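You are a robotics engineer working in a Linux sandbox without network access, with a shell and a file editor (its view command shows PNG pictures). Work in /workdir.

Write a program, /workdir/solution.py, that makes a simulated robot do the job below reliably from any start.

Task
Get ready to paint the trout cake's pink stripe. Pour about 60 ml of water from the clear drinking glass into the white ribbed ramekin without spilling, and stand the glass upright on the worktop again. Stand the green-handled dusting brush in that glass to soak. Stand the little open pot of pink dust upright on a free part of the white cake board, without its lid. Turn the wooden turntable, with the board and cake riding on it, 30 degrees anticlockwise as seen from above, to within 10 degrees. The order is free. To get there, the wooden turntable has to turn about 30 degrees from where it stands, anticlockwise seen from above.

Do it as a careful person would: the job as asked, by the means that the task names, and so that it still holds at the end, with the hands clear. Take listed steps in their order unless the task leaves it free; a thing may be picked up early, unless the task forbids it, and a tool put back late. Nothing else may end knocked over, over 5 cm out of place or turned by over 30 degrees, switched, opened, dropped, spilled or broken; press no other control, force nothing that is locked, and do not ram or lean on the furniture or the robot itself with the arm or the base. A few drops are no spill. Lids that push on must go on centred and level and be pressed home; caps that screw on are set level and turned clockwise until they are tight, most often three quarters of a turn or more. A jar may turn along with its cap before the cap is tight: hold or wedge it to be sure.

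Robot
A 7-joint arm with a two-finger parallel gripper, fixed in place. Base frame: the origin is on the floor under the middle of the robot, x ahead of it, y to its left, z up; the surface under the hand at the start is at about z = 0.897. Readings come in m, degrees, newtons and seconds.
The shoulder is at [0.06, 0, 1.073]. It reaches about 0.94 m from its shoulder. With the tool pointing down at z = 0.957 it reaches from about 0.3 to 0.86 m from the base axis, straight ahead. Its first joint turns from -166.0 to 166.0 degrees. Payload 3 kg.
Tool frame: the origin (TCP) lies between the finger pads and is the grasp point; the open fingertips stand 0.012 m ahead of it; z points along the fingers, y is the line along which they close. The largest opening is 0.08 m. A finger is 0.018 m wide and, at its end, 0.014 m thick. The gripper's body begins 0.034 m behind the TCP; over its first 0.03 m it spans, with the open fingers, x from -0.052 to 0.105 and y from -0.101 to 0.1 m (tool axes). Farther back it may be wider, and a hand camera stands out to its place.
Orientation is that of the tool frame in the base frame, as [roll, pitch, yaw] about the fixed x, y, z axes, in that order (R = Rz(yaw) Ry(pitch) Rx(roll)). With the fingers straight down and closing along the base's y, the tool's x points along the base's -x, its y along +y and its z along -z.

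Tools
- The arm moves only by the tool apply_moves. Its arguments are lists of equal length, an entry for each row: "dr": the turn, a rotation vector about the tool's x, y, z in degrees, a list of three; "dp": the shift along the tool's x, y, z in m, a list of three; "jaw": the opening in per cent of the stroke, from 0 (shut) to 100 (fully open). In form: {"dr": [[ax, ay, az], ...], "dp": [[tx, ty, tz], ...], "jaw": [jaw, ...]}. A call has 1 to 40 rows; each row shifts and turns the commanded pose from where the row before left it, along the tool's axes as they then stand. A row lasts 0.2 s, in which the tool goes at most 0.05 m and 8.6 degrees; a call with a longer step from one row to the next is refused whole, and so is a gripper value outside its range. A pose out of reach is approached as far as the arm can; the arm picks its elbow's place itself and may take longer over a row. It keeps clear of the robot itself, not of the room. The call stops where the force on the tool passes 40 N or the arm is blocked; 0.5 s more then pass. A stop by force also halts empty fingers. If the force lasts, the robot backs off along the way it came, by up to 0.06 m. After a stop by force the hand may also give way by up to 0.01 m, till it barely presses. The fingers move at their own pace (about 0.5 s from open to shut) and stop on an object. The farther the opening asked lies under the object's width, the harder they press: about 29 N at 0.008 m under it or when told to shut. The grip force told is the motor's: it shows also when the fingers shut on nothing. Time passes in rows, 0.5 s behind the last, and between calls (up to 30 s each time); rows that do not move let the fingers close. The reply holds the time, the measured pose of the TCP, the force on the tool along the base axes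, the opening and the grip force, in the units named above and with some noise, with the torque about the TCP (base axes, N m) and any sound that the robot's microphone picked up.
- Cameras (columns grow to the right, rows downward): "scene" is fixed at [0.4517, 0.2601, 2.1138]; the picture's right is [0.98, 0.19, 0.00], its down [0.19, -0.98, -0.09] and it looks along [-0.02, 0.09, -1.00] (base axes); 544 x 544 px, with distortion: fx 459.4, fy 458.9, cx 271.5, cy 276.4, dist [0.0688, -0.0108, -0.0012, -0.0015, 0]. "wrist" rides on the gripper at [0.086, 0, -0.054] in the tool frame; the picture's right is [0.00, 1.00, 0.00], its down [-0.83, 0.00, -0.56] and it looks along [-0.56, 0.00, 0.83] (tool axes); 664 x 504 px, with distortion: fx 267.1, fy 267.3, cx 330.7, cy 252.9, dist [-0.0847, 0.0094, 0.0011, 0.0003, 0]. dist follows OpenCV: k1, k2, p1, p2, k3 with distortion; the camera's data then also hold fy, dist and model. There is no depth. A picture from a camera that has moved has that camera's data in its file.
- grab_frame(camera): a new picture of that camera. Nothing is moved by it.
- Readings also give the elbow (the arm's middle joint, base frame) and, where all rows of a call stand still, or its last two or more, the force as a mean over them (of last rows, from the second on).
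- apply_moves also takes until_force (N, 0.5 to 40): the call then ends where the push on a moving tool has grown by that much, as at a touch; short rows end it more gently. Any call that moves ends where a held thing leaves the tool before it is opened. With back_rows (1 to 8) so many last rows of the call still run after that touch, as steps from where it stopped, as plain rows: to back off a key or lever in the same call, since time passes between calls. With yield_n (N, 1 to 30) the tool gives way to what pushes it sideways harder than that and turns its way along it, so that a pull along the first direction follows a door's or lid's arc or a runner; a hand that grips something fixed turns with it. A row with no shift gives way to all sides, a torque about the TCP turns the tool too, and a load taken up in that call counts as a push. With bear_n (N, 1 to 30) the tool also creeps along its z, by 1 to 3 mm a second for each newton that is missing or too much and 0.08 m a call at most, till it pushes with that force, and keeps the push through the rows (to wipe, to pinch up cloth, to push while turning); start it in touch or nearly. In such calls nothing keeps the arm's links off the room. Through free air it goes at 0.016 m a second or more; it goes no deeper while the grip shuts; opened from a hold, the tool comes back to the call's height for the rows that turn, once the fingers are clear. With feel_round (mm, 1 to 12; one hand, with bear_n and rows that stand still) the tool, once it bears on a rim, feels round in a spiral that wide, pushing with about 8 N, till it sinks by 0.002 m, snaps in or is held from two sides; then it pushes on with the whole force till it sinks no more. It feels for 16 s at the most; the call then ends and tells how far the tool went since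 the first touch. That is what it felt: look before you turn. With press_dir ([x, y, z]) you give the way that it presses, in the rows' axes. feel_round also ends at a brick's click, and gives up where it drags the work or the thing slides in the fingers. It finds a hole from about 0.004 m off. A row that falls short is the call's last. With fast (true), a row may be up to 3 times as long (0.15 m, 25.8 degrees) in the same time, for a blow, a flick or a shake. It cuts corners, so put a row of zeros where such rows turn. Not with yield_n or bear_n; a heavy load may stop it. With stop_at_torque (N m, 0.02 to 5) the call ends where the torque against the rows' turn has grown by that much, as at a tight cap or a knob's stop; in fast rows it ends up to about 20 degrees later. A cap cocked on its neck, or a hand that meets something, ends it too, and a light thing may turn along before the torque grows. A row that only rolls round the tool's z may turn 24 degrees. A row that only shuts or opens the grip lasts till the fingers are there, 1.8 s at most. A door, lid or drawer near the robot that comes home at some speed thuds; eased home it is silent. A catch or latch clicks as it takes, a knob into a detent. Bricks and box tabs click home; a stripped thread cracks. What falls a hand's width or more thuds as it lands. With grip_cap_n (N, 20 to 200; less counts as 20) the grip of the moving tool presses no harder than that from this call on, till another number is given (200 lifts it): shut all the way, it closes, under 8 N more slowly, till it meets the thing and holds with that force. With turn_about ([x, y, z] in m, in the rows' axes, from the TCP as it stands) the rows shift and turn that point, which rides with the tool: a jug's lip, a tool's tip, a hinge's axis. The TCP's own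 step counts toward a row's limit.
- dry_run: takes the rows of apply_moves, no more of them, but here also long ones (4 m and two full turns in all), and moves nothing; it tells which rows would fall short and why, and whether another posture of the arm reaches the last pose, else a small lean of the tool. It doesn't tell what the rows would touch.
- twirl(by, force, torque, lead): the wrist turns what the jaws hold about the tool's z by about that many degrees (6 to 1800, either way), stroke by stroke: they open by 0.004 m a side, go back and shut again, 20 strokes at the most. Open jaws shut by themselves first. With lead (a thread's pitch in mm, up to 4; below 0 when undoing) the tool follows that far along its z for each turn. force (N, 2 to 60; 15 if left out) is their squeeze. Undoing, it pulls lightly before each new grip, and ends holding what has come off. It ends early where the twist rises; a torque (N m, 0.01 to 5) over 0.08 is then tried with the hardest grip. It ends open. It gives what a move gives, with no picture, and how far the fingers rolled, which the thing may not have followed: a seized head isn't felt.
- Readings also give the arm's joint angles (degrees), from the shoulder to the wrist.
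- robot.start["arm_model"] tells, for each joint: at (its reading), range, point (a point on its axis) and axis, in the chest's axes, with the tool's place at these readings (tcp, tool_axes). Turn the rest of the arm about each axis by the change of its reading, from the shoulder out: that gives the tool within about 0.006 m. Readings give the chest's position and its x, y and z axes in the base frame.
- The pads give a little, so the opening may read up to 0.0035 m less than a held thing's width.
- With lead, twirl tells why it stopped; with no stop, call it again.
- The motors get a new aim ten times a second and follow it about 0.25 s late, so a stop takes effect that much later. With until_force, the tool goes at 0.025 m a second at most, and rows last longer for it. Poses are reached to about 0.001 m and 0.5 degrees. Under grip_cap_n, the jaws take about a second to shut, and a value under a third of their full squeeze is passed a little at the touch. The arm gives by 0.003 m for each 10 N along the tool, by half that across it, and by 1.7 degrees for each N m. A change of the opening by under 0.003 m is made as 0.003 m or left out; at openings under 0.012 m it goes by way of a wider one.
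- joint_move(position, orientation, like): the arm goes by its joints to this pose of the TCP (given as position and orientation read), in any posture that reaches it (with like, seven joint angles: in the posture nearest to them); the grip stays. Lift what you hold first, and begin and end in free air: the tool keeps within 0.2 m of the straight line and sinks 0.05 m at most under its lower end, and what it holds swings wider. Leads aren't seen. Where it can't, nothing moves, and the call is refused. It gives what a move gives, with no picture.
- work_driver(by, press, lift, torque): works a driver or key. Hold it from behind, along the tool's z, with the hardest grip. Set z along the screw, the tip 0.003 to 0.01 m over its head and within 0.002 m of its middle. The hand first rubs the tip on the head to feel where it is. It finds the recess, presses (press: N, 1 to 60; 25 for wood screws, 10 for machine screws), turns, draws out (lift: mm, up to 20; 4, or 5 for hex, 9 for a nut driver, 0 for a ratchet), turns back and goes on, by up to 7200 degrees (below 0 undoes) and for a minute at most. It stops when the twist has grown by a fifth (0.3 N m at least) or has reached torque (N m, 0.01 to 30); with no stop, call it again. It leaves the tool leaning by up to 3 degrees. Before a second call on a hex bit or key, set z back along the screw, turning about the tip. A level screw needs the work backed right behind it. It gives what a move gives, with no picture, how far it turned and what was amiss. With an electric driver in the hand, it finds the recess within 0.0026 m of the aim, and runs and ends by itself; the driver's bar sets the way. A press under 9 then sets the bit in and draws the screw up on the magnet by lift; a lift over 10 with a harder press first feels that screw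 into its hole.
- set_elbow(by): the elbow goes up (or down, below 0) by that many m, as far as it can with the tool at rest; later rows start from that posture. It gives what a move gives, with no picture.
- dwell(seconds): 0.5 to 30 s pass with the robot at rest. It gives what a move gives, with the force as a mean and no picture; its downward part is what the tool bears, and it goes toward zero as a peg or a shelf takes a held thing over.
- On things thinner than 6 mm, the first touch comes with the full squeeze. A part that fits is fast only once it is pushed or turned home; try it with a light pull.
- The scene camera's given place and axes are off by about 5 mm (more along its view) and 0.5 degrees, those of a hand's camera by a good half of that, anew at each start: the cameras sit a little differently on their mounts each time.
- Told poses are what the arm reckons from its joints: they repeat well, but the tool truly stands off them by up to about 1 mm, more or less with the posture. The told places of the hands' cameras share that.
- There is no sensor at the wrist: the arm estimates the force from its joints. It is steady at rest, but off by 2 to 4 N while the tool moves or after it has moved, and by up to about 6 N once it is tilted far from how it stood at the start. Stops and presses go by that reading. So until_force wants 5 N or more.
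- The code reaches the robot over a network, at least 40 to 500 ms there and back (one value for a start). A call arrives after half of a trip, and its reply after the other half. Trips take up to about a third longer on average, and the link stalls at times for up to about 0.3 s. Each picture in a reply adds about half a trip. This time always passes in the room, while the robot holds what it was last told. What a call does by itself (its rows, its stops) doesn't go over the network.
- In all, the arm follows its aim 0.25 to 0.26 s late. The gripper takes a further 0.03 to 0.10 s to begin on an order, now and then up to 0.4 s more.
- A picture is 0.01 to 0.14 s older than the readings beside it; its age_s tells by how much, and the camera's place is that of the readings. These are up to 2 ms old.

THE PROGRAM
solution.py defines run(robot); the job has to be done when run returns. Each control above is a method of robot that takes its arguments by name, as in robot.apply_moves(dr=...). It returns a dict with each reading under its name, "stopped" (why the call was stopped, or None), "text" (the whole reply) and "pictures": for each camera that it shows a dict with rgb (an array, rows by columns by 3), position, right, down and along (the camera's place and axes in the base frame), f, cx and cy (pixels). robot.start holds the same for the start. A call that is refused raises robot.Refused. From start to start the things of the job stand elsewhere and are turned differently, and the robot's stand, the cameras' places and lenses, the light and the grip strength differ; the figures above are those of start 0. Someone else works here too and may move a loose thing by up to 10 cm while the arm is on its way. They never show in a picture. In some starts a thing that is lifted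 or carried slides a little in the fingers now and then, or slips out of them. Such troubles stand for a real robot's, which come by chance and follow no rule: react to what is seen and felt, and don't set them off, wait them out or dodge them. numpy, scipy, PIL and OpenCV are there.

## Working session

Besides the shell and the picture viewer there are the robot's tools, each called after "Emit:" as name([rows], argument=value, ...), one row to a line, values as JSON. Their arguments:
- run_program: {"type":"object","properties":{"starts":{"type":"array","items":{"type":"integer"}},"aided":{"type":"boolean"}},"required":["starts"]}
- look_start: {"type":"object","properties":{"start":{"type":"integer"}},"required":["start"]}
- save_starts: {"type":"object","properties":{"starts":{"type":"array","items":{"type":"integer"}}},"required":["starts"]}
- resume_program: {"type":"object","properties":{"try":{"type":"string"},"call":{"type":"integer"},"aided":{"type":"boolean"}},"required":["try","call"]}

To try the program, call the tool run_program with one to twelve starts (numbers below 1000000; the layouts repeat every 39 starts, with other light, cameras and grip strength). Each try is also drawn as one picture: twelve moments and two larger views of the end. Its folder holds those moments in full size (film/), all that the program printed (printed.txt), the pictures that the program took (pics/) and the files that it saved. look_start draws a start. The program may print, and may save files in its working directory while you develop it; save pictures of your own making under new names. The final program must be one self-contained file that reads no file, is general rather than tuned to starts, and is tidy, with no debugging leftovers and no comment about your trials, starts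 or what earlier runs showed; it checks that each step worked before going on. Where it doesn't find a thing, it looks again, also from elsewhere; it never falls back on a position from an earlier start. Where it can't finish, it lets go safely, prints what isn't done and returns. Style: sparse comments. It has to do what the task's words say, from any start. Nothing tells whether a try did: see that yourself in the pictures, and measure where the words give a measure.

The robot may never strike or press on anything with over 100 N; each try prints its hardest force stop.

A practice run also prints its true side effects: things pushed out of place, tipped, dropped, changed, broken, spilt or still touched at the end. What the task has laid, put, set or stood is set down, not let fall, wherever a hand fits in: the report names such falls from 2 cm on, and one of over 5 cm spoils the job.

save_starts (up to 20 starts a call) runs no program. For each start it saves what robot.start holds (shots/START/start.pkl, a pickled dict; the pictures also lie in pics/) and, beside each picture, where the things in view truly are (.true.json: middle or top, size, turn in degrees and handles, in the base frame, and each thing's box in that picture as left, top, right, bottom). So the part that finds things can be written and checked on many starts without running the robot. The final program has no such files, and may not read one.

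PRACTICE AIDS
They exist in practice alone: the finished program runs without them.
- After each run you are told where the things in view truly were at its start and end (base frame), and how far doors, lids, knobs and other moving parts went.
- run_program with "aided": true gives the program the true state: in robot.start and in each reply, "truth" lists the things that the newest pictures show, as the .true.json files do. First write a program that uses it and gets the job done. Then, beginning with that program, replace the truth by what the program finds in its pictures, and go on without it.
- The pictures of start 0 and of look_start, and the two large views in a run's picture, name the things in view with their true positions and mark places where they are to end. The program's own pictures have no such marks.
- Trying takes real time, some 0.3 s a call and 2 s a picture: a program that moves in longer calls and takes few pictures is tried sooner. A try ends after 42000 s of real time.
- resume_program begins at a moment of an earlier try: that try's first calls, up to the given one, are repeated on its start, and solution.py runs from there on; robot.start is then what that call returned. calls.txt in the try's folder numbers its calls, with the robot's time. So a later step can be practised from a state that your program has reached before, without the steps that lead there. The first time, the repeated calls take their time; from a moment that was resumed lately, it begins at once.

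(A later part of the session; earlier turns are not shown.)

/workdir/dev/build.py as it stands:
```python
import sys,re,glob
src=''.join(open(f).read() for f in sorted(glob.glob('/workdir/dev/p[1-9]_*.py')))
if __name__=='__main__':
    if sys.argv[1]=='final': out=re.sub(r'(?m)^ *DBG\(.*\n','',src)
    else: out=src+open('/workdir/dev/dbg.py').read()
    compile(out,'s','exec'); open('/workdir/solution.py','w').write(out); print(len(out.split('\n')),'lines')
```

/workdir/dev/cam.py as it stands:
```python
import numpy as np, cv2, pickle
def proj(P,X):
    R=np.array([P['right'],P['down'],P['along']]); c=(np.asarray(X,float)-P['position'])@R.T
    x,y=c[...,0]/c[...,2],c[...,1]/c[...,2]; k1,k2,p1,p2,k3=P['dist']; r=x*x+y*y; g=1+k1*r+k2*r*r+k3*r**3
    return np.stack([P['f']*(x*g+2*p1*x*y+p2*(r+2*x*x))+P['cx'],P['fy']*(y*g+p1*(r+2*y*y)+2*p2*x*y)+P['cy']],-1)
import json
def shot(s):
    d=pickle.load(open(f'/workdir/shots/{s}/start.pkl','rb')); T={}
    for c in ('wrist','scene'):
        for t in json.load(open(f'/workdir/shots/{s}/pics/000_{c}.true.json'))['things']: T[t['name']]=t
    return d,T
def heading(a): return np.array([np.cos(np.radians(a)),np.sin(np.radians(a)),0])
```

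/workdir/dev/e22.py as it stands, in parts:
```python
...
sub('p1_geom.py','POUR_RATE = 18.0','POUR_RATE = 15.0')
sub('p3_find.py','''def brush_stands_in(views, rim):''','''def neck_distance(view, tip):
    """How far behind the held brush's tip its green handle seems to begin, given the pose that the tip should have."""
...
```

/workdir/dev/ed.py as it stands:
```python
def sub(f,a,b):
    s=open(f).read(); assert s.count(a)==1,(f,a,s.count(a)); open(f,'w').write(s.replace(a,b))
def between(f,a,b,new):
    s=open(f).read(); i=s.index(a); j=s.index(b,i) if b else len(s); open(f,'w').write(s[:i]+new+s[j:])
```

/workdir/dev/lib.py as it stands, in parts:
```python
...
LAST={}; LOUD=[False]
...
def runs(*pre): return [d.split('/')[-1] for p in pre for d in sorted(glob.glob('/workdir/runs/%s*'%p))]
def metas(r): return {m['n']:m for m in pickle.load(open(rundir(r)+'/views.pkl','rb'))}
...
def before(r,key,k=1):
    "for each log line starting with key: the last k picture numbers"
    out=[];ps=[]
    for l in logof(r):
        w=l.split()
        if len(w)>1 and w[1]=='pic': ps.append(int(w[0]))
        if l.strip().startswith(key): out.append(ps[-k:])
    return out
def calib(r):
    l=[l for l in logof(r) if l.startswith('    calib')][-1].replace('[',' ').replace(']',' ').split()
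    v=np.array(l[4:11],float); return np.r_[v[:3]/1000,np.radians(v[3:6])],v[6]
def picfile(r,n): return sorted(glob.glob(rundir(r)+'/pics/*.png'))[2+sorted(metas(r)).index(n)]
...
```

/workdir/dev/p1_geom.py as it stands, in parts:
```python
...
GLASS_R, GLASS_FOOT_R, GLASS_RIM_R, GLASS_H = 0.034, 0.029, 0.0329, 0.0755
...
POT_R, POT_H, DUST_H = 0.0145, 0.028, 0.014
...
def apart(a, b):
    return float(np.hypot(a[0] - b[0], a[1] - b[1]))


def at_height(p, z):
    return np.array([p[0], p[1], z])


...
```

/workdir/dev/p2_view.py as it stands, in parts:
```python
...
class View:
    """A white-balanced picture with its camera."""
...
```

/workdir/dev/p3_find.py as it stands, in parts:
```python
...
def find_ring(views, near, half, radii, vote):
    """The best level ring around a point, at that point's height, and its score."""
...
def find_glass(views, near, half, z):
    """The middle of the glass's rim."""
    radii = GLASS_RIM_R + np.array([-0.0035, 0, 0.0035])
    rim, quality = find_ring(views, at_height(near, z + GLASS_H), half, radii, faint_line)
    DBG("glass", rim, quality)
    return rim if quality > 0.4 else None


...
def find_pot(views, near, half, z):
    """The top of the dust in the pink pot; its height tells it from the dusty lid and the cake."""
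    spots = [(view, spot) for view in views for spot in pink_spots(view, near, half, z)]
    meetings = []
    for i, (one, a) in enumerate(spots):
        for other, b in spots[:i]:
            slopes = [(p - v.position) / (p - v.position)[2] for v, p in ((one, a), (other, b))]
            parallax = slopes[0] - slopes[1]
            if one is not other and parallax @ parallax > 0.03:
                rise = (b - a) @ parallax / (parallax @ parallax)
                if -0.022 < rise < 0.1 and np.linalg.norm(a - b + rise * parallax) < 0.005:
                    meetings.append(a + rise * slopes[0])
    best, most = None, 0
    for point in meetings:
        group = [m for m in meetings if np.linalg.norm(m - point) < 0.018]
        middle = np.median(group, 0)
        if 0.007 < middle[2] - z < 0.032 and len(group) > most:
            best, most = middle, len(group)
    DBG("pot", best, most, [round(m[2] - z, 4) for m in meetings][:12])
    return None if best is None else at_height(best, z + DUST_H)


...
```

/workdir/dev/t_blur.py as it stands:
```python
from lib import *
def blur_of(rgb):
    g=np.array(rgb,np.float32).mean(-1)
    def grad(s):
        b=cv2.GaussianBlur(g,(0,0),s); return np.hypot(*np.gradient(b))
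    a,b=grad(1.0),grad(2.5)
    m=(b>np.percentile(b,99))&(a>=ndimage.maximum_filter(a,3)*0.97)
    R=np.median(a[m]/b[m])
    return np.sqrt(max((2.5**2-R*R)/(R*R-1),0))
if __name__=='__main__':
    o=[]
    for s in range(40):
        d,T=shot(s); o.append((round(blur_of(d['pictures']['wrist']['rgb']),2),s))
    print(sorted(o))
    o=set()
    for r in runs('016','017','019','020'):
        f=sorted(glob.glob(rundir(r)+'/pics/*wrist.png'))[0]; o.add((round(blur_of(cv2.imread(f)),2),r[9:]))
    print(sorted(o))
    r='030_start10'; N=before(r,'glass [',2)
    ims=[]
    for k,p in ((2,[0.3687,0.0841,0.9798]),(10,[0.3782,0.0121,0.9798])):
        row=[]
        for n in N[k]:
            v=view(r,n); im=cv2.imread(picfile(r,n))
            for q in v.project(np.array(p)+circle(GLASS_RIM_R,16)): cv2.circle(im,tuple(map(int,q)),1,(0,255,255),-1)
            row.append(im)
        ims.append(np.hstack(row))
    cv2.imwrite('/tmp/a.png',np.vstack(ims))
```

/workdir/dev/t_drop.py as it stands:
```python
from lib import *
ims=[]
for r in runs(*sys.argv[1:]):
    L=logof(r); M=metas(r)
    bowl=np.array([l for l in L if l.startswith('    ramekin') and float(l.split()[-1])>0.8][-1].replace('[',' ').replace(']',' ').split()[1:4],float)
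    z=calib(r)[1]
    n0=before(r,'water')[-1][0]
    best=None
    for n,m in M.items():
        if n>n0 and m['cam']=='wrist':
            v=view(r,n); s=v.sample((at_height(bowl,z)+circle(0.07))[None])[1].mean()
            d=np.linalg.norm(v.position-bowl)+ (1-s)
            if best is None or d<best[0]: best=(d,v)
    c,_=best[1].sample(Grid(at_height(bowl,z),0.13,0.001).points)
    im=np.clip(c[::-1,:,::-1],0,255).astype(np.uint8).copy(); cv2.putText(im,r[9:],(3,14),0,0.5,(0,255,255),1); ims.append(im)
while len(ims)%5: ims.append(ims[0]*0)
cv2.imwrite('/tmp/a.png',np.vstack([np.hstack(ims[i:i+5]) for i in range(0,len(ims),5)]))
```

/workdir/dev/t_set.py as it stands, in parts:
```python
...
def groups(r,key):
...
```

```bash
cd /workdir/dev && python3 - <<'EOF'
from t_set import *
o={}
for r in runs('015','016','017','018','019','020','021','030'):
    try: z=calib(r)[1]
    except Exception: continue
    M=metas(r)
    for ns,l in groups(r,'pot ['):
        hs=[float(x) for x in l.split('(')[1].strip(')').split()]
        h=min(hs,key=lambda h:abs(h-0.016)); m=M[ns[-1]]
        o.setdefault('survey' if len(ns)>2 else 'close' if m['position'][2]<z+0.12 else 'high',[]).append(round(h*1000))
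for k,v in o.items(): print(k,sorted(v))
EOF
```

```text
survey [6, 7, 7, 7, 8, 9, 9, 10, 11, 11, 11, 11, 12, 12, 13, 14, 14, 14, 15, 15, 16, 16, 16, 17, 17, 17, 18, 19, 21]
close [9, 10, 10, 11, 12, 12, 12, 12, 12, 13, 13, 13, 13, 13, 13, 14, 14, 14, 14, 14, 14, 14, 14, 15, 15, 15, 15, 15, 15, 15, 16, 16, 16, 16, 16, 16, 16, 17, 17, 17, 17, 17, 17, 17, 18, 18, 18, 18, 18, 19, 19, 19, 19, 19, 19, 21, 21, 22, 23, 23, 24]
high [5, 8, 10, 10, 11, 12, 12, 13, 13, 13, 13, 13, 13, 13, 13, 13, 13, 13, 14, 14, 14, 14, 14, 14, 14, 14, 14, 14, 14, 14, 14, 14, 14, 15, 15, 15, 15, 15, 15, 16, 16, 16, 16, 16, 16, 16, 16, 16, 16, 16, 16, 16, 16, 16, 16, 16, 16, 16, 16, 16, 16, 16, 16, 16, 16, 17, 17, 17, 17, 17, 17, 17, 17, 17, 17, 17, 18, 18, 18, 18, 18, 18, 18, 18, 18, 18, 18, 18, 18, 18, 18, 19, 19, 19, 19, 19, 19, 19, 19, 19, 20, 20, 20, 20, 20, 20, 20, 21, 22]
```

```bash
cd /workdir/dev && grep -h "TRUE water glass\|slide\|  rim \|lower\|take glass" ../runs/030_start27/log.txt | head -14 | cut -c1-150; echo; grep -h "TRUE water glass\|slide\|  rim \|lower\|take glass" ../runs/030_start10/log.txt | head -14| cut -c1-150; grep -h "  slide" ../runs/01[789]*/log.txt ../runs/02*/log.txt | awk '{gsub(/[][]/," "); printf "%.1f/%.1f/%.0f ", $2*1000,$4*1000,$5}'; python3 - <<'EOF'
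from lib import *
ims=[]
for r in ('030_start27','030_start10'):
    n=before(r,'slide')[0][0]; a=before(r,'rim')[0][0]; ims.append(np.hstack([cv2.imread(picfile(r,k)) for k in (a,n)]))
cv2.imwrite('/tmp/a.png',np.vstack(ims))
EOF
```

```text
        TRUE water glass [ 0.309 -0.7    0.943 91.     0.   ] 
    rim [ 0.3077 -0.7     0.9808] 0.9141
    take glass 0.0659
        TRUE water glass [ 0.309 -0.7    0.943 94.     1.   ] inhand [-34.2  -1.   21.3]
        TRUE water glass [ 0.308 -0.701  0.996 95.     2.   ] inhand [-30.5  -0.9  20.3]
        TRUE water glass [  0.427  -0.816   0.998 110.      3.   ] inhand [-28.3  -1.1  19.3]
    slide [ 0.0016 -0.0001 -0.0086] [ 1.6866 -1.2783] 1.2581
        TRUE water glass [  0.376  -0.848   1.004 111.     21.   ] inhand [-28.5  -1.2  20.6]
        TRUE water glass [  0.427  -0.816   0.999 110.      3.   ] inhand [-28.2  -1.2  19.5]
        TRUE water glass [ 0.31  -0.701  0.966 95.     2.   ] inhand [-31.   -3.   20.8]
        TRUE water glass [ 0.31  -0.7    0.947 95.     2.   ] inhand [-31.5  -2.3  20.4]
        TRUE water glass [ 0.31  -0.701  0.944 95.     2.   ] inhand [-31.3  -2.7  21.1]
    lower 0.0029
        TRUE water glass [ 0.312 -0.701  0.943 95.     0.   ] inhand [-32.5  -4.5  20.9]

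        TRUE water glass [  0.639   0.081   0.943 -51.      0.   ] 
    rim [0.6382 0.0789 0.978 ] 0.7670
    take glass 0.0664
        TRUE water glass [  0.639   0.081   0.954 -51.      0.   ] inhand [-21.8  -0.9  13.9]
        TRUE water glass [  0.639   0.081   1.005 -51.      0.   ] inhand [-21.2  -1.   13.6]
        TRUE water glass [0.889 0.246 1.005 6.    0.   ] inhand [-21.3  -0.6  14.6]
    slide [-0.0002 -0.0003 -0.0024] [ 0.5718 -0.1887] 1.2001
        TRUE water glass [ 0.918  0.191  1.004  8.    21.   ] inhand [-20.8  -0.9  14.6]
        TRUE water glass [ 0.919  0.189  1.003  7.    17.   ] inhand [-20.6   0.4  16. ]
        TRUE water glass [0.889 0.246 1.006 6.    3.   ] inhand [-19.9  -0.4  15.3]
        TRUE water glass [  0.639   0.078   0.967 -50.      3.   ] inhand [-20.5  -0.5  16.3]
        TRUE water glass [  0.639   0.078   0.949 -50.      3.   ] inhand [-19.8  -0.5  15.7]
        TRUE water glass [  0.638   0.078   0.944 -50.      2.   ] inhand [-20.1  -0.   15.7]
    lower 0.0013
0.6/-1.9/0 0.3/-2.3/1 0.9/-1.7/0 -0.6/-1.2/0 0.1/-0.8/0 -0.7/-1.5/0 -0.4/-1.6/-1 0.3/-2.2/0 -0.4/-1.7/1 -0.3/-2.1/0 1.1/-0.5/1 0.6/-0.6/0 0.6/-1.6/0 0.1/-1.0/1 -0.1/-2.3/0 -0.2/-1.8/0 2.1/-2.1/0 1.2/-0.6/-0 0.2/-1.2/-0 0.0/-1.7/-0 0.0/-1.5/-0 0.3/-0.7/-0 -0.1/-1.3/0 0.2/-0.8/0 0.1/-0.4/0 0.3/-0.9/1 0.8/-1.8/0 0.1/-1.9/0 0.8/-1.4/1 0.5/-1.5/-1 0.5/-1.8/0 0.3/-2.0/-1 0.6/-2.5/-1 
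```

View /tmp/a.png

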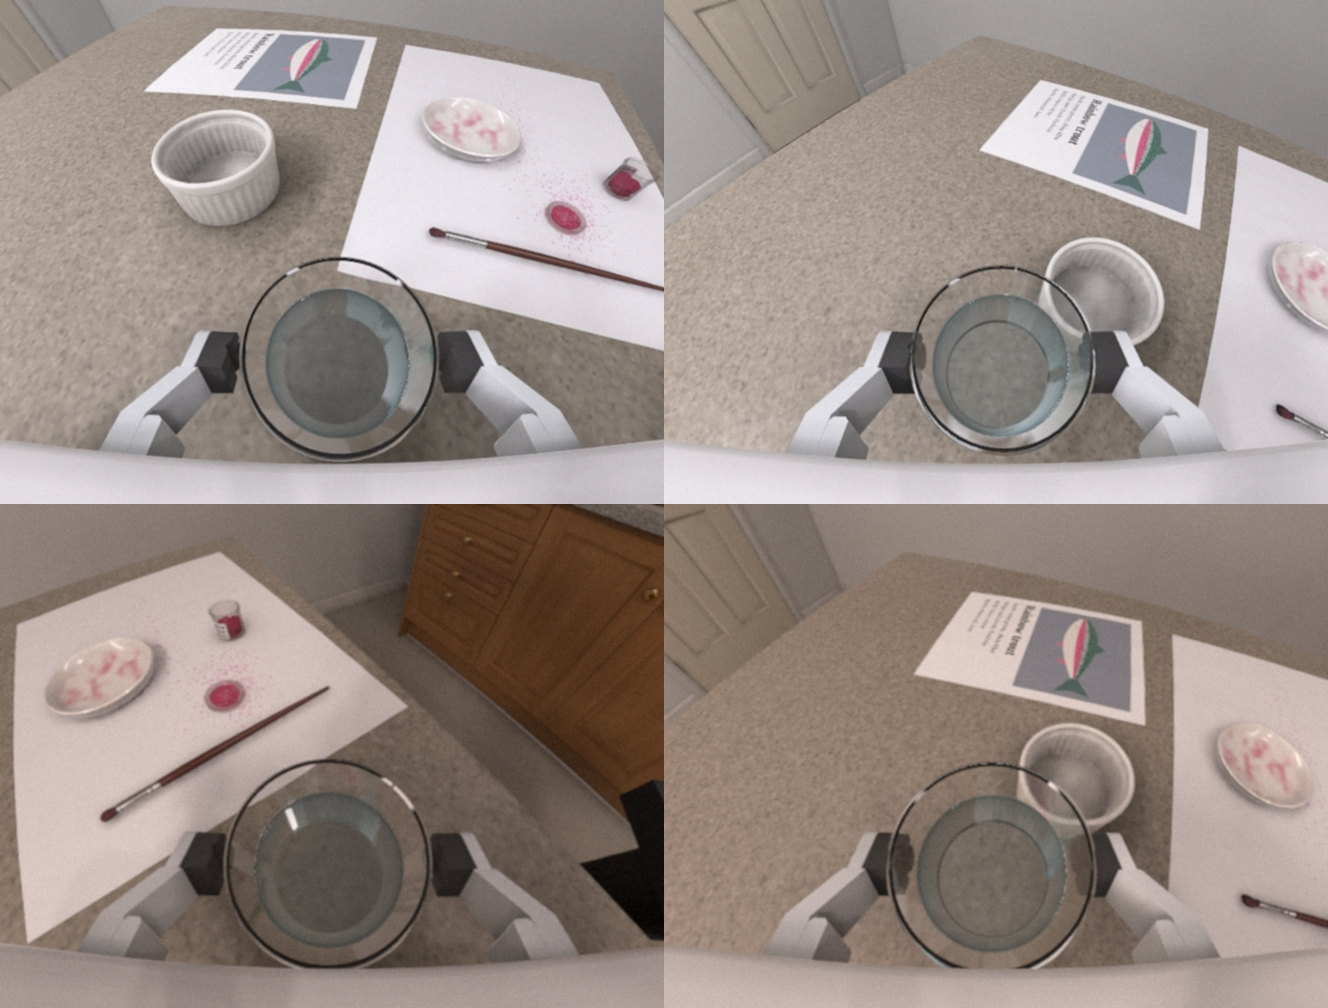

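```bash
cd /workdir/dev && awk '/rank glass_route/{f=1} f' ../runs/030_start27/log.txt | grep -v "TRUE [^w]" | head -42 | cut -c1-220
```

```text
    rank glass_route 16 45 3.2932 (((-40 <lean65> -75 52 (40 63)) [-62   5   5 111 -80  48 -76]))
37 joint t66 0 [0.3417, -0.6103, 1.1766] q[-59   5   2 112 -80  48 -76] w0.0000 F[-2  1  0]  
38 apply t68 5 [0.3377, -0.6239, 1.0055] q[-61  20   3 114 -97  46 -53] w0.0796 F[-2  2  1]  
40 pic wrist
    glass [ 0.3085 -0.6992  0.9821] 0.9416
    approach glass 0.0011
41 apply t70 1 [0.3375, -0.6224, 1.0057] q[-61  19   3 114 -97  46 -53] w0.0796 F[-2  2  0]  
42 apply t74 17 [0.3103, -0.6942, 0.9701] q[ -64   30   -1  102 -100   41  -53] w0.0796 F[-1  2 -2]  
44 pic wrist
    rim [ 0.3077 -0.7     0.9808] 0.9141
    depth 0.0234 0.5664
    water 109.3845 [-0.0008 -0.0008 -0.0013]
45 apply t76 1 [0.3091, -0.6949, 0.9698] q[ -64   30   -1  102 -100   41  -53] w0.0796 F[-2  3 -1]  
46 apply t78 4 [0.3094, -0.6947, 0.9699] q[ -64   30   -1  102 -100   41  -53] w0.0659 F[-2  2 -1]  
    take glass 0.0659
47 apply t79 3 [0.3098, -0.6951, 0.983] q[-64  29  -1 102 -99  41 -54] w0.0659 F[0 2 1]  
        TRUE water glass [ 0.309 -0.7    0.943 94.     1.   ] inhand [-34.2  -1.   21.3]
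48 apply t81 5 [0.3092, -0.6955, 1.0322] q[-64  25  -1 103 -94  40 -61] w0.0659 F[-2  1 -3]  
        TRUE water glass [ 0.308 -0.701  0.996 95.     2.   ] inhand [-30.5  -0.9  20.3]
    rank pour_route 3 240 3.2704 (((<lean65> -75 52 (41.1856 61.6543) <lean65>) [-64  25  -1 103 -94  40 -61]))
49 apply t84 10 [0.4263, -0.8103, 1.0318] q[-68  52   6  62 -86  30 -86] w0.0659 F[-1  1 -3]  
        TRUE water glass [  0.427  -0.816   0.998 110.      3.   ] inhand [-28.3  -1.1  19.3]
51 pic wrist
    ramekin [ 0.3403 -0.8701  0.9526] 0.6763
53 pic wrist
    slide [ 0.0016 -0.0001 -0.0086] [ 1.6866 -1.2783] 1.2581
54 apply t90 14 [0.3656, -0.8471, 1.0376] q[ -81   56   18   58  -65   23 -102] w0.0659 F[-1  2 -2]  
        TRUE water glass [  0.376  -0.848   1.004 111.     21.   ] inhand [-28.5  -1.2  20.6]
56 pic wrist
    ramekin [ 0.3444 -0.8687  0.9526] 0.4580
57 apply t97 24 [0.3657, -0.8475, 1.0383] q[ -81   56   18   57  -67   23 -102] w0.0659 F[-2  2 -2]  
59 apply t103 14 [0.4265, -0.8102, 1.0328] q[-66  52   4  61 -83  30 -86] w0.0659 F[-1  3 -3]  
        TRUE water glass [  0.427  -0.816   0.999 110.      3.   ] inhand [-28.2  -1.2  19.5]
60 apply t106 13 [0.3101, -0.6939, 1.0028] q[-62  27  -3 103 -98  41 -56] w0.0657 F[-2  2 -3]  
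        TRUE water glass [ 0.31  -0.701  0.966 95.     2.   ] inhand [-31.   -3.   20.8]
61 apply t107 4 [0.3106, -0.6938, 0.9841] q[ -63   29   -1  103 -100   42  -54] w0.0657 F[-2  2 -1]  
        TRUE water glass [ 0.31  -0.7    0.947 95.     2.   ] inhand [-31.5  -2.3  20.4]
62 apply t109 19 [0.3106, -0.6937, 0.9811] q[ -63   29   -1  103 -101   42  -54] w0.0657 F[-2  2  0] STOP stopped in row 7: the force on the tool changed by as much as was asked; the commanded pose now lies on the row's 
        TRUE water glass [ 0.31  -0.701  0.944 95.     2.   ] inhand [-31.3  -2.7  21.1]
63 apply t111 15 [0.3106, -0.6937, 0.9811] q[ -63   29   -2  103 -101   42  -54] w0.0657 F[-2  2  0] STOP stopped in row 5: the force on the tool changed by as much as was asked; the commanded pose now lies on the row's 
    lower 0.0029
64 apply t112 4 [0.3107, -0.6937, 0.9812] q[ -63   29   -2  103 -101   42  -54] w0.0798 F[-2  2  0]  
```

```bash
cd /workdir/dev && python3 - <<'EOF'
from ed import *
sub('p3_find.py','''        if 0.007 < middle[2] - z < 0.032 and len(group) > most:
            best, most = middle, len(group)
''','''        merit = len(group) - abs(middle[2] - z - DUST_H)
        if 0.007 < middle[2] - z < 0.032 and merit > most:
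            best, most = middle, merit
''')
EOF
python3 - <<'EOF'
from lib import *
o=[]
for s in range(0,40,2):
    d,T=shot(s); z=T['ramekin']['foot_top_z'][0]; v=View(d['pictures']['scene']); t=np.array(T['water glass']['centre'])
    find_glass([v],t,0.8,z); p,q=LAST['glass']
    p0,q0=find_ring([v],at_height(t,z+GLASS_H),0.8,GLASS_RIM_R+np.array([-0.0025,0,0.0025]),dark_line)
    o.append('%d: new %.2f %.0f old %.2f %.0f'%(s,q,apart(p,t)*1000,q0,apart(p0,t)*1000))
print(' | '.join(o))
EOF
python3 build.py dbg; mkdir -p bak031; cp p?_*.py bak031/
```

```text
0: new 0.74 17 old 0.44 17 | 2: new 0.89 12 old 0.56 12 | 4: new 0.56 3 old 0.14 288 | 6: new 0.60 4 old 0.29 804 | 8: new 0.86 7 old 0.61 6 | 10: new 0.72 3 old 0.54 3 | 12: new 0.56 6 old 0.30 616 | 14: new 0.56 20 old 0.21 20 | 16: new 0.82 1 old 0.45 1 | 18: new 0.41 7 old 0.09 872 | 20: new 0.51 630 old 0.42 10 | 22: new 0.67 324 old 0.45 14 | 24: new 0.77 3 old 0.56 2 | 26: new 0.18 702 old 0.09 708 | 28: new 0.67 6 old 0.31 5 | 30: new 0.67 19 old 0.47 20 | 32: new 0.47 191 old 0.21 501 | 34: new 0.51 4 old 0.33 4 | 36: new 0.16 879 old 0.12 861 | 38: new 0.77 8 old 0.45 8
1472 lines
```

Emit:
run_program(starts=[10,38,40002,41111,42222,43333,44444,45555])

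```text
start 10: the program ran to its end; ended at 257 s after 147 calls; force stops 0; side effects: none; picture: runs/031_start10/film.png
truly, at the start (base frame, m): water glass middle [0.639, 0.081, 0.943], turned -51.0 degrees; ramekin middle [0.935, 0.152, 0.928], turned 3.0 degrees; dusting brush middle [0.505, 0.128, 0.912], turned 43.0 degrees; pink dust pot middle [0.772, -0.133, 0.92], turned 155.0 degrees; cake board middle [0.522, 0.493, 0.947], turned 155.0 degrees; wooden turntable middle [0.473, 0.479, 0.932], turned to -0.0 degrees (shut 0.0, open 360.0); trout cake middle [0.515, 0.484, 0.993], turned 155.0 degrees; green pot lid middle [0.526, 0.341, 0.956], turned 151.0 degrees
truly, at the end (base frame, m): water glass middle [0.639, 0.079, 0.943], turned -51.0 degrees; ramekin middle [0.935, 0.152, 0.928], turned 3.0 degrees; dusting brush middle [0.639, 0.117, 1.0], turned -179.0 degrees; pink dust pot middle [0.691, 0.382, 0.968], turned -163.0 degrees; cake board middle [0.509, 0.516, 0.947], turned -175.0 degrees; wooden turntable middle [0.473, 0.479, 0.932], turned to 29.8 degrees (shut 0.0, open 360.0); flat brush middle [0.726, 0.003, 0.909], turned -44.0 degrees; green pot lid middle [0.588, 0.385, 0.956], turned -179.0 degrees; green dust pot middle [0.635, 0.421, 0.968], turned 101.0 degrees; pink pot lid middle [0.746, -0.044, 0.908], turned 130.0 degrees; blue dust pot middle [0.729, 0.427, 0.968], turned 127.0 degrees; blue pot lid middle [0.693, 0.468, 0.956], turned -180.0 degrees
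truly, parts that move: wooden turntable turns from 0 (shut) to 360 (open) degrees: -0 at the start, -0 to 29.8 on the way, 29.8 at the end
The board is seen turned by 29 degrees
Done: turn the turntable
The glass went from 111 to 53 ml
Done: pour the water
Done: stand the pink dust on the board
Done: stand the brush in the glass
[] ['110.5', '52.91']

start 38: the program ran to its end; ended at 252 s after 146 calls; force stops 0; side effects: none; picture: runs/031_start38/film.png
truly, at the start (base frame, m): water glass middle [0.303, 0.164, 0.938], turned 84.0 degrees; ramekin middle [0.5, 0.165, 0.923], turned 169.0 degrees; dusting brush middle [0.314, 0.295, 0.907], turned -3.0 degrees; pink dust pot middle [0.391, -0.225, 0.915], turned 125.0 degrees; cake board middle [0.592, 0.533, 0.942], turned 109.0 degrees; wooden turntable middle [0.548, 0.559, 0.927], turned to -0.0 degrees (shut 0.0, open 360.0); blue dust pot middle [0.557, 0.298, 0.963], turned 51.0 degrees; green dust pot middle [0.53, 0.388, 0.963], turned 25.0 degrees; green pot lid middle [0.484, 0.426, 0.951], turned 105.0 degrees; blue pot lid middle [0.589, 0.343, 0.951], turned 104.0 degrees; flat brush middle [0.376, 0.048, 0.904], turned -91.0 degrees; pink pot lid middle [0.355, 0.002, 0.903], turned 84.0 degrees; trout cake middle [0.581, 0.533, 0.988], turned 109.0 degrees
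truly, at the end (base frame, m): water glass middle [0.3, 0.152, 0.938], turned 87.0 degrees; ramekin middle [0.5, 0.165, 0.923], turned 169.0 degrees; dusting brush middle [0.263, 0.144, 0.994], turned -77.0 degrees; pink dust pot middle [0.619, 0.338, 0.963], turned -125.0 degrees; cake board middle [0.599, 0.558, 0.942], turned 138.0 degrees; wooden turntable middle [0.548, 0.559, 0.927], turned to 29.4 degrees (shut 0.0, open 360.0); green pot lid middle [0.558, 0.412, 0.951], turned 134.0 degrees; green dust pot middle [0.616, 0.401, 0.963], turned 54.0 degrees; flat brush middle [0.376, 0.048, 0.904], turned -91.0 degrees; trout cake middle [0.589, 0.552, 0.988], turned 138.0 degrees; blue dust pot middle [0.684, 0.337, 0.963], turned 80.0 degrees; pink pot lid middle [0.355, 0.002, 0.903], turned 84.0 degrees; blue pot lid middle [0.69, 0.391, 0.951], turned 133.0 degrees
truly, parts that move: wooden turntable turns from 0 (shut) to 360 (open) degrees: -0 at the start, -0.1 to 29.4 on the way, 29.4 at the end
The board is seen turned by 29 degrees
Done: turn the turntable
The glass went from 109 to 49 ml
Done: pour the water
Done: stand the pink dust on the board
Done: stand the brush in the glass
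[] ['109.3', '48.71']

start 40002: the program ran to its end; ended at 252 s after 141 calls; force stops 0; side effects: none; picture: runs/031_start40002/film.png
truly, at the start (base frame, m): water glass middle [0.7, 0.309, 0.935], turned -179.0 degrees; ramekin middle [0.869, 0.341, 0.92], turned -78.0 degrees; dusting brush middle [0.473, 0.218, 0.904], turned 52.0 degrees; pink dust pot middle [0.745, 0.001, 0.912], turned 55.0 degrees; cake board middle [0.433, 0.582, 0.939], turned 164.0 degrees; wooden turntable middle [0.386, 0.56, 0.924], turned to -0.0 degrees (shut 0.0, open 360.0); trout cake middle [0.427, 0.572, 0.985], turned 164.0 degrees; green pot lid middle [0.46, 0.432, 0.948], turned 160.0 degrees
truly, at the end (base frame, m): water glass middle [0.7, 0.308, 0.935], turned -179.0 degrees; ramekin middle [0.869, 0.341, 0.92], turned -78.0 degrees; dusting brush middle [0.702, 0.345, 0.992], turned 178.0 degrees; pink dust pot middle [0.614, 0.497, 0.959], turned 97.0 degrees; cake board middle [0.416, 0.602, 0.939], turned -166.0 degrees; wooden turntable middle [0.386, 0.56, 0.924], turned to 29.5 degrees (shut 0.0, open 360.0); green pot lid middle [0.514, 0.485, 0.948], turned -170.0 degrees; green dust pot middle [0.555, 0.527, 0.959], turned 110.0 degrees; blue dust pot middle [0.647, 0.547, 0.959], turned 136.0 degrees; flat brush middle [0.71, 0.131, 0.901], turned -37.0 degrees; blue pot lid middle [0.605, 0.583, 0.948], turned -171.0 degrees; trout cake middle [0.415, 0.59, 0.985], turned -166.0 degrees; pink pot lid middle [0.738, 0.087, 0.9], turned 139.0 degrees
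truly, parts that move: wooden turntable turns from 0 (shut) to 360 (open) degrees: -0 at the start, -0 to 29.5 on the way, 29.5 at the end
The board is seen turned by 30 degrees
Done: turn the turntable
The glass went from 109 to 49 ml
Done: pour the water
Done: stand the pink dust on the board
Done: stand the brush in the glass
[] ['109.3', '49.24']

start 41111: the program ran to its end; ended at 276 s after 141 calls; force stops 0; side effects: none; picture: runs/031_start41111/film.png
truly, at the start (base frame, m): water glass middle [0.566, 0.07, 0.943], turned 130.0 degrees; ramekin middle [0.763, 0.256, 0.928], turned -136.0 degrees; dusting brush middle [0.479, 0.168, 0.912], turned 43.0 degrees; pink dust pot middle [0.815, -0.139, 0.92], turned -100.0 degrees; cake board middle [0.498, 0.534, 0.947], turned 155.0 degrees; wooden turntable middle [0.448, 0.52, 0.932], turned to -0.0 degrees (shut 0.0, open 360.0); trout cake middle [0.49, 0.525, 0.993], turned 155.0 degrees; green pot lid middle [0.501, 0.381, 0.956], turned 151.0 degrees
truly, at the end (base frame, m): water glass middle [0.573, 0.061, 0.943], turned 130.0 degrees; ramekin middle [0.763, 0.256, 0.928], turned -136.0 degrees; dusting brush middle [0.563, 0.097, 0.999], turned -169.0 degrees; pink dust pot middle [0.666, 0.421, 0.968], turned -10.0 degrees; cake board middle [0.484, 0.557, 0.947], turned -175.0 degrees; wooden turntable middle [0.448, 0.52, 0.932], turned to 29.6 degrees (shut 0.0, open 360.0); flat brush middle [0.7, 0.044, 0.909], turned -45.0 degrees; pink pot lid middle [0.719, -0.004, 0.908], turned 130.0 degrees; green pot lid middle [0.562, 0.425, 0.956], turned -180.0 degrees; green dust pot middle [0.61, 0.461, 0.968], turned 101.0 degrees
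truly, parts that move: wooden turntable turns from 0 (shut) to 360 (open) degrees: -0 at the start, -0 to 29.6 on the way, 29.6 at the end
The board is seen turned by 30 degrees
Done: turn the turntable
The glass went from 109 to 51 ml
Done: pour the water
Done: stand the pink dust on the board
Done: stand the brush in the glass
[] ['109.3', '50.81']

start 42222: the program ran to its end; ended at 251 s after 141 calls; force stops 0; side effects: none; picture: runs/031_start42222/film.png
truly, at the start (base frame, m): water glass middle [0.447, -0.368, 0.944], turned 87.0 degrees; ramekin middle [0.758, -0.472, 0.93], turned 92.0 degrees; dusting brush middle [0.45, -0.236, 0.913], turned 0.0 degrees; pink dust pot middle [0.406, -0.556, 0.921], turned 141.0 degrees; cake board middle [0.712, 0.02, 0.949], turned 112.0 degrees; wooden turntable middle [0.666, 0.043, 0.934], turned to -0.0 degrees (shut 0.0, open 360.0); green pot lid middle [0.611, -0.094, 0.957], turned 108.0 degrees; green dust pot middle [0.659, -0.129, 0.969], turned 28.0 degrees; trout cake middle [0.7, 0.019, 0.995], turned 112.0 degrees; blue dust pot middle [0.692, -0.217, 0.969], turned 54.0 degrees; blue pot lid middle [0.721, -0.17, 0.957], turned 107.0 degrees
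truly, at the end (base frame, m): water glass middle [0.446, -0.378, 0.944], turned 87.0 degrees; ramekin middle [0.758, -0.472, 0.93], turned 92.0 degrees; island worktop top [0.834, -0.015, 0.907], turned 87.0 degrees; dusting brush middle [0.465, -0.346, 1.001], turned 144.0 degrees; pink dust pot middle [0.757, -0.177, 0.969], turned -176.0 degrees; cake board middle [0.717, 0.045, 0.949], turned 141.0 degrees; wooden turntable middle [0.666, 0.043, 0.934], turned to 28.6 degrees (shut 0.0, open 360.0); flat brush middle [0.533, -0.478, 0.91], turned -88.0 degrees; pink pot lid middle [0.51, -0.526, 0.91], turned 87.0 degrees; green pot lid middle [0.683, -0.104, 0.957], turned 137.0 degrees; green dust pot middle [0.742, -0.111, 0.969], turned 57.0 degrees; mixing dish middle [0.596, -0.615, 0.914], turned 87.0 degrees; work sheet middle [0.541, -0.627, 0.907], its own corners [[0.69, -0.824, 0.908], [0.681, -0.424, 0.907], [0.391, -0.431, 0.907], [0.401, -0.831, 0.907]], 100% lying open
truly, parts that move: wooden turntable turns from 0 (shut) to 360 (open) degrees: -0 at the start, -0 to 29 on the way, 28.6 at the end
The board is seen turned by 28 degrees
Done: turn the turntable
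The glass went from 109 to 49 ml
Done: pour the water
Done: stand the pink dust on the board
Done: stand the brush in the glass
[] ['109.3', '48.71']

start 43333: the program ran to its end; ended at 253 s after 141 calls; force stops 0; side effects: none; picture: runs/031_start43333/film.png
truly, at the start (base frame, m): water glass middle [0.459, 0.154, 0.947], turned 128.0 degrees; ramekin middle [0.8, 0.273, 0.932], turned -175.0 degrees; dusting brush middle [0.375, 0.255, 0.916], turned 41.0 degrees; pink dust pot middle [0.549, -0.006, 0.924], turned 135.0 degrees; cake board middle [0.405, 0.62, 0.951], turned 153.0 degrees; wooden turntable middle [0.355, 0.607, 0.936], turned to -0.0 degrees (shut 0.0, open 360.0); pink pot lid middle [0.61, 0.076, 0.912], turned 128.0 degrees; flat brush middle [0.592, 0.122, 0.913], turned -46.0 degrees; work sheet middle [0.7, 0.019, 0.91], its own corners [[0.942, -0.03, 0.91], [0.672, 0.265, 0.91], [0.458, 0.069, 0.909], [0.728, -0.226, 0.91]], 100% lying open; mixing dish middle [0.734, 0.065, 0.917], turned 128.0 degrees
truly, at the end (base frame, m): water glass middle [0.465, 0.145, 0.947], turned 129.0 degrees; ramekin middle [0.8, 0.273, 0.932], turned -175.0 degrees; dusting brush middle [0.446, 0.177, 1.004], turned -150.0 degrees; pink dust pot middle [0.569, 0.5, 0.972], turned -149.0 degrees; cake board middle [0.392, 0.643, 0.951], turned -178.0 degrees; wooden turntable middle [0.355, 0.607, 0.936], turned to 29.0 degrees (shut 0.0, open 360.0); flat brush middle [0.592, 0.122, 0.913], turned -46.0 degrees; pink pot lid middle [0.61, 0.076, 0.912], turned 128.0 degrees; green pot lid middle [0.465, 0.508, 0.96], turned 178.0 degrees; green dust pot middle [0.514, 0.542, 0.972], turned 98.0 degrees
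truly, parts that move: wooden turntable turns from 0 (shut) to 360 (open) degrees: -0 at the start, -0 to 29.1 on the way, 29 at the end
The board is seen turned by 29 degrees
Done: turn the turntable
The glass went from 110 to 51 ml
Done: pour the water
Done: stand the pink dust on the board
Done: stand the brush in the glass
[] ['109.9', '51.33']

start 44444: the program ran to its end; ended at 300 s after 144 calls; force stops 0; side effects: none; picture: runs/031_start44444/film.png
truly, at the start (base frame, m): water glass middle [0.486, -0.281, 0.931], turned 96.0 degrees; ramekin middle [0.771, -0.237, 0.916], turned -95.0 degrees; dusting brush middle [0.468, -0.15, 0.9], turned 9.0 degrees; pink dust pot middle [0.468, -0.48, 0.908], turned 175.0 degrees; cake board middle [0.687, 0.143, 0.935], turned 121.0 degrees; wooden turntable middle [0.638, 0.159, 0.92], turned to -0.0 degrees (shut 0.0, open 360.0); blue dust pot middle [0.705, -0.094, 0.956], turned 63.0 degrees; flat brush middle [0.582, -0.375, 0.897], turned -78.0 degrees; green pot lid middle [0.605, 0.015, 0.944], turned 117.0 degrees; green dust pot middle [0.658, -0.012, 0.956], turned 37.0 degrees; pink pot lid middle [0.572, -0.427, 0.896], turned 96.0 degrees
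truly, at the end (base frame, m): water glass middle [0.486, -0.293, 0.931], turned 97.0 degrees; ramekin middle [0.771, -0.237, 0.916], turned -95.0 degrees; dusting brush middle [0.499, -0.257, 0.988], turned 154.0 degrees; pink dust pot middle [0.764, -0.041, 0.956], turned -139.0 degrees; cake board middle [0.689, 0.17, 0.935], turned 151.0 degrees; wooden turntable middle [0.638, 0.159, 0.92], turned to 29.5 degrees (shut 0.0, open 360.0); flat brush middle [0.582, -0.375, 0.897], turned -78.0 degrees; pink pot lid middle [0.572, -0.427, 0.896], turned 96.0 degrees; green pot lid middle [0.68, 0.017, 0.944], turned 147.0 degrees; green dust pot middle [0.74, 0.02, 0.956], turned 67.0 degrees
truly, parts that move: wooden turntable turns from 0 (shut) to 360 (open) degrees: -0 at the start, -0 to 29.7 on the way, 29.5 at the end
The board is seen turned by 29 degrees
Done: turn the turntable
The glass went from 109 to 51 ml
Done: pour the water
Done: stand the pink dust on the board
Done: stand the brush in the glass
[] ['109.3', '51.33']

start 45555: the program ran to its end; ended at 295 s after 142 calls; force stops 0; side effects: none; picture: runs/031_start45555/film.png
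truly, at the start (base frame, m): water glass middle [0.573, 0.109, 0.934], turned 130.0 degrees; ramekin middle [0.695, 0.212, 0.92], turned 130.0 degrees; dusting brush middle [0.486, 0.207, 0.903], turned 43.0 degrees; pink dust pot middle [0.879, -0.053, 0.911], turned 23.0 degrees; cake board middle [0.503, 0.573, 0.939], turned 155.0 degrees; wooden turntable middle [0.453, 0.558, 0.924], turned to -0.0 degrees (shut 0.0, open 360.0); green pot lid middle [0.507, 0.42, 0.947], turned 151.0 degrees; green dust pot middle [0.566, 0.428, 0.959], turned 71.0 degrees; blue dust pot middle [0.65, 0.386, 0.959], turned 97.0 degrees; blue pot lid middle [0.639, 0.44, 0.947], turned 150.0 degrees; trout cake middle [0.495, 0.564, 0.984], turned 155.0 degrees; flat brush middle [0.706, 0.083, 0.9], turned -44.0 degrees
truly, at the end (base frame, m): water glass middle [0.579, 0.099, 0.934], turned 130.0 degrees; ramekin middle [0.695, 0.212, 0.92], turned 130.0 degrees; dusting brush middle [0.565, 0.134, 0.991], turned -159.0 degrees; pink dust pot middle [0.668, 0.461, 0.959], turned 95.0 degrees; cake board middle [0.49, 0.595, 0.939], turned -175.0 degrees; wooden turntable middle [0.453, 0.558, 0.924], turned to 29.4 degrees (shut 0.0, open 360.0); flat brush middle [0.707, 0.083, 0.9], turned -44.0 degrees; pink pot lid middle [0.727, 0.036, 0.9], turned 130.0 degrees; green pot lid middle [0.568, 0.464, 0.947], turned -179.0 degrees; green dust pot middle [0.615, 0.5, 0.959], turned 101.0 degrees
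truly, parts that move: wooden turntable turns from 0 (shut) to 360 (open) degrees: -0 at the start, -0 to 29.4 on the way, 29.4 at the end
The board is seen turned by 30 degrees
Done: turn the turntable
The glass went from 109 to 50 ml
Done: pour the water
Done: stand the pink dust on the board
Done: stand the brush in the glass
[] ['109.3', '49.76']
```

```bash
cd /workdir/dev && for d in ../runs/031_*; do echo "${d##*start}: neck $(grep '  neck' $d/log.txt | awk '{printf "%s ", $2}') glass $(grep '  glass \[' $d/log.txt | awk '{printf "%.2f ", $NF}') hold $(grep 'rank glass_route' $d/log.txt | grep -o 'lean[0-9]*' | tr '\n' ' ')"; done; python3 t_drop.py 031; python3 build.py final; grep -c DBG ../solution.py; grep -n "#" ../solution.py | grep -v -- "-----" | cut -c1-170; grep -n "open(\|truth\|pickle\|print(" ../solution.py | cut -c1-150; awk 'length>120' ../solution.py
```

```text
10: neck 0.0735 0.0735  glass 0.70 0.83 0.91 0.95 0.99 0.76 0.95 0.61  hold lean55 
38: neck 0.0735 0.0740  glass 0.38 0.58 0.78 0.99 0.94 0.51 0.70  hold lean35 
40002: neck 0.0740 0.0740  glass 0.85 0.85 0.85 0.87 0.66 0.93 0.72  hold lean45 
41111: neck 0.0735 0.0740  glass 0.86 0.90 1.00 1.00 0.86 1.00 0.90  hold lean35 
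42222: neck 0.0730 0.0725  glass 0.81 0.78 0.84 0.93 0.79 1.00 0.80  hold lean45 
43333: neck 0.0735 0.0735  glass 0.82 0.86 0.98 0.99 0.91 0.96 0.88  hold lean35 
44444: neck 0.0735 0.0740  glass 0.82 0.88 1.00 0.95 0.87 1.00 0.85  hold lean35 
45555: neck 0.0730 0.0740  glass 0.81 0.82 1.00 0.08 0.76 1.00 0.80  hold lean35 
1400 lines
0
17:POUR_HEAD = 0.003  # how high the water still stands over the lip when a pour ends
19:# Sizes of the things, in metres; heights count from the worktop.
39:POST_FROM_SHOULDER = np.array([-0.22, 0.17, 0.0])  # the post on the robot's mounting plate
742:# poses: named lists of tool poses, in their order; load: points of the fingers and what they hold, in tool axes.
745:# Points on the hand in tool axes, each with the room that the hand takes up around it.
807:# Each round thing's radius, and how far its top stands over the point by which it is noted.
1022:        self.flow = (40, 63)  # the tilts at which the water begins and ends to run; a guess until it is measured
1092:    # The turntable
1134:    # The pot
1188:    # The water
1283:        # A brisk tilt and a quick return keep the water from running down the glass.
1312:    # The brush
1101:                print(f"The board is seen turned by {TURN_DEGREES - rest:.0f} degrees")
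1256:                print(f"The glass went from {self.ml_to_keep + POUR_ML:.0f} to {standing_ml(depth):.0f} ml")
1385:                print(f"Trouble: {trouble}")
1397:        print(f"Not done: {name} ({trouble})" if trouble else f"Done: {name}")
1399:        print("Not done: take the hand clear")
```

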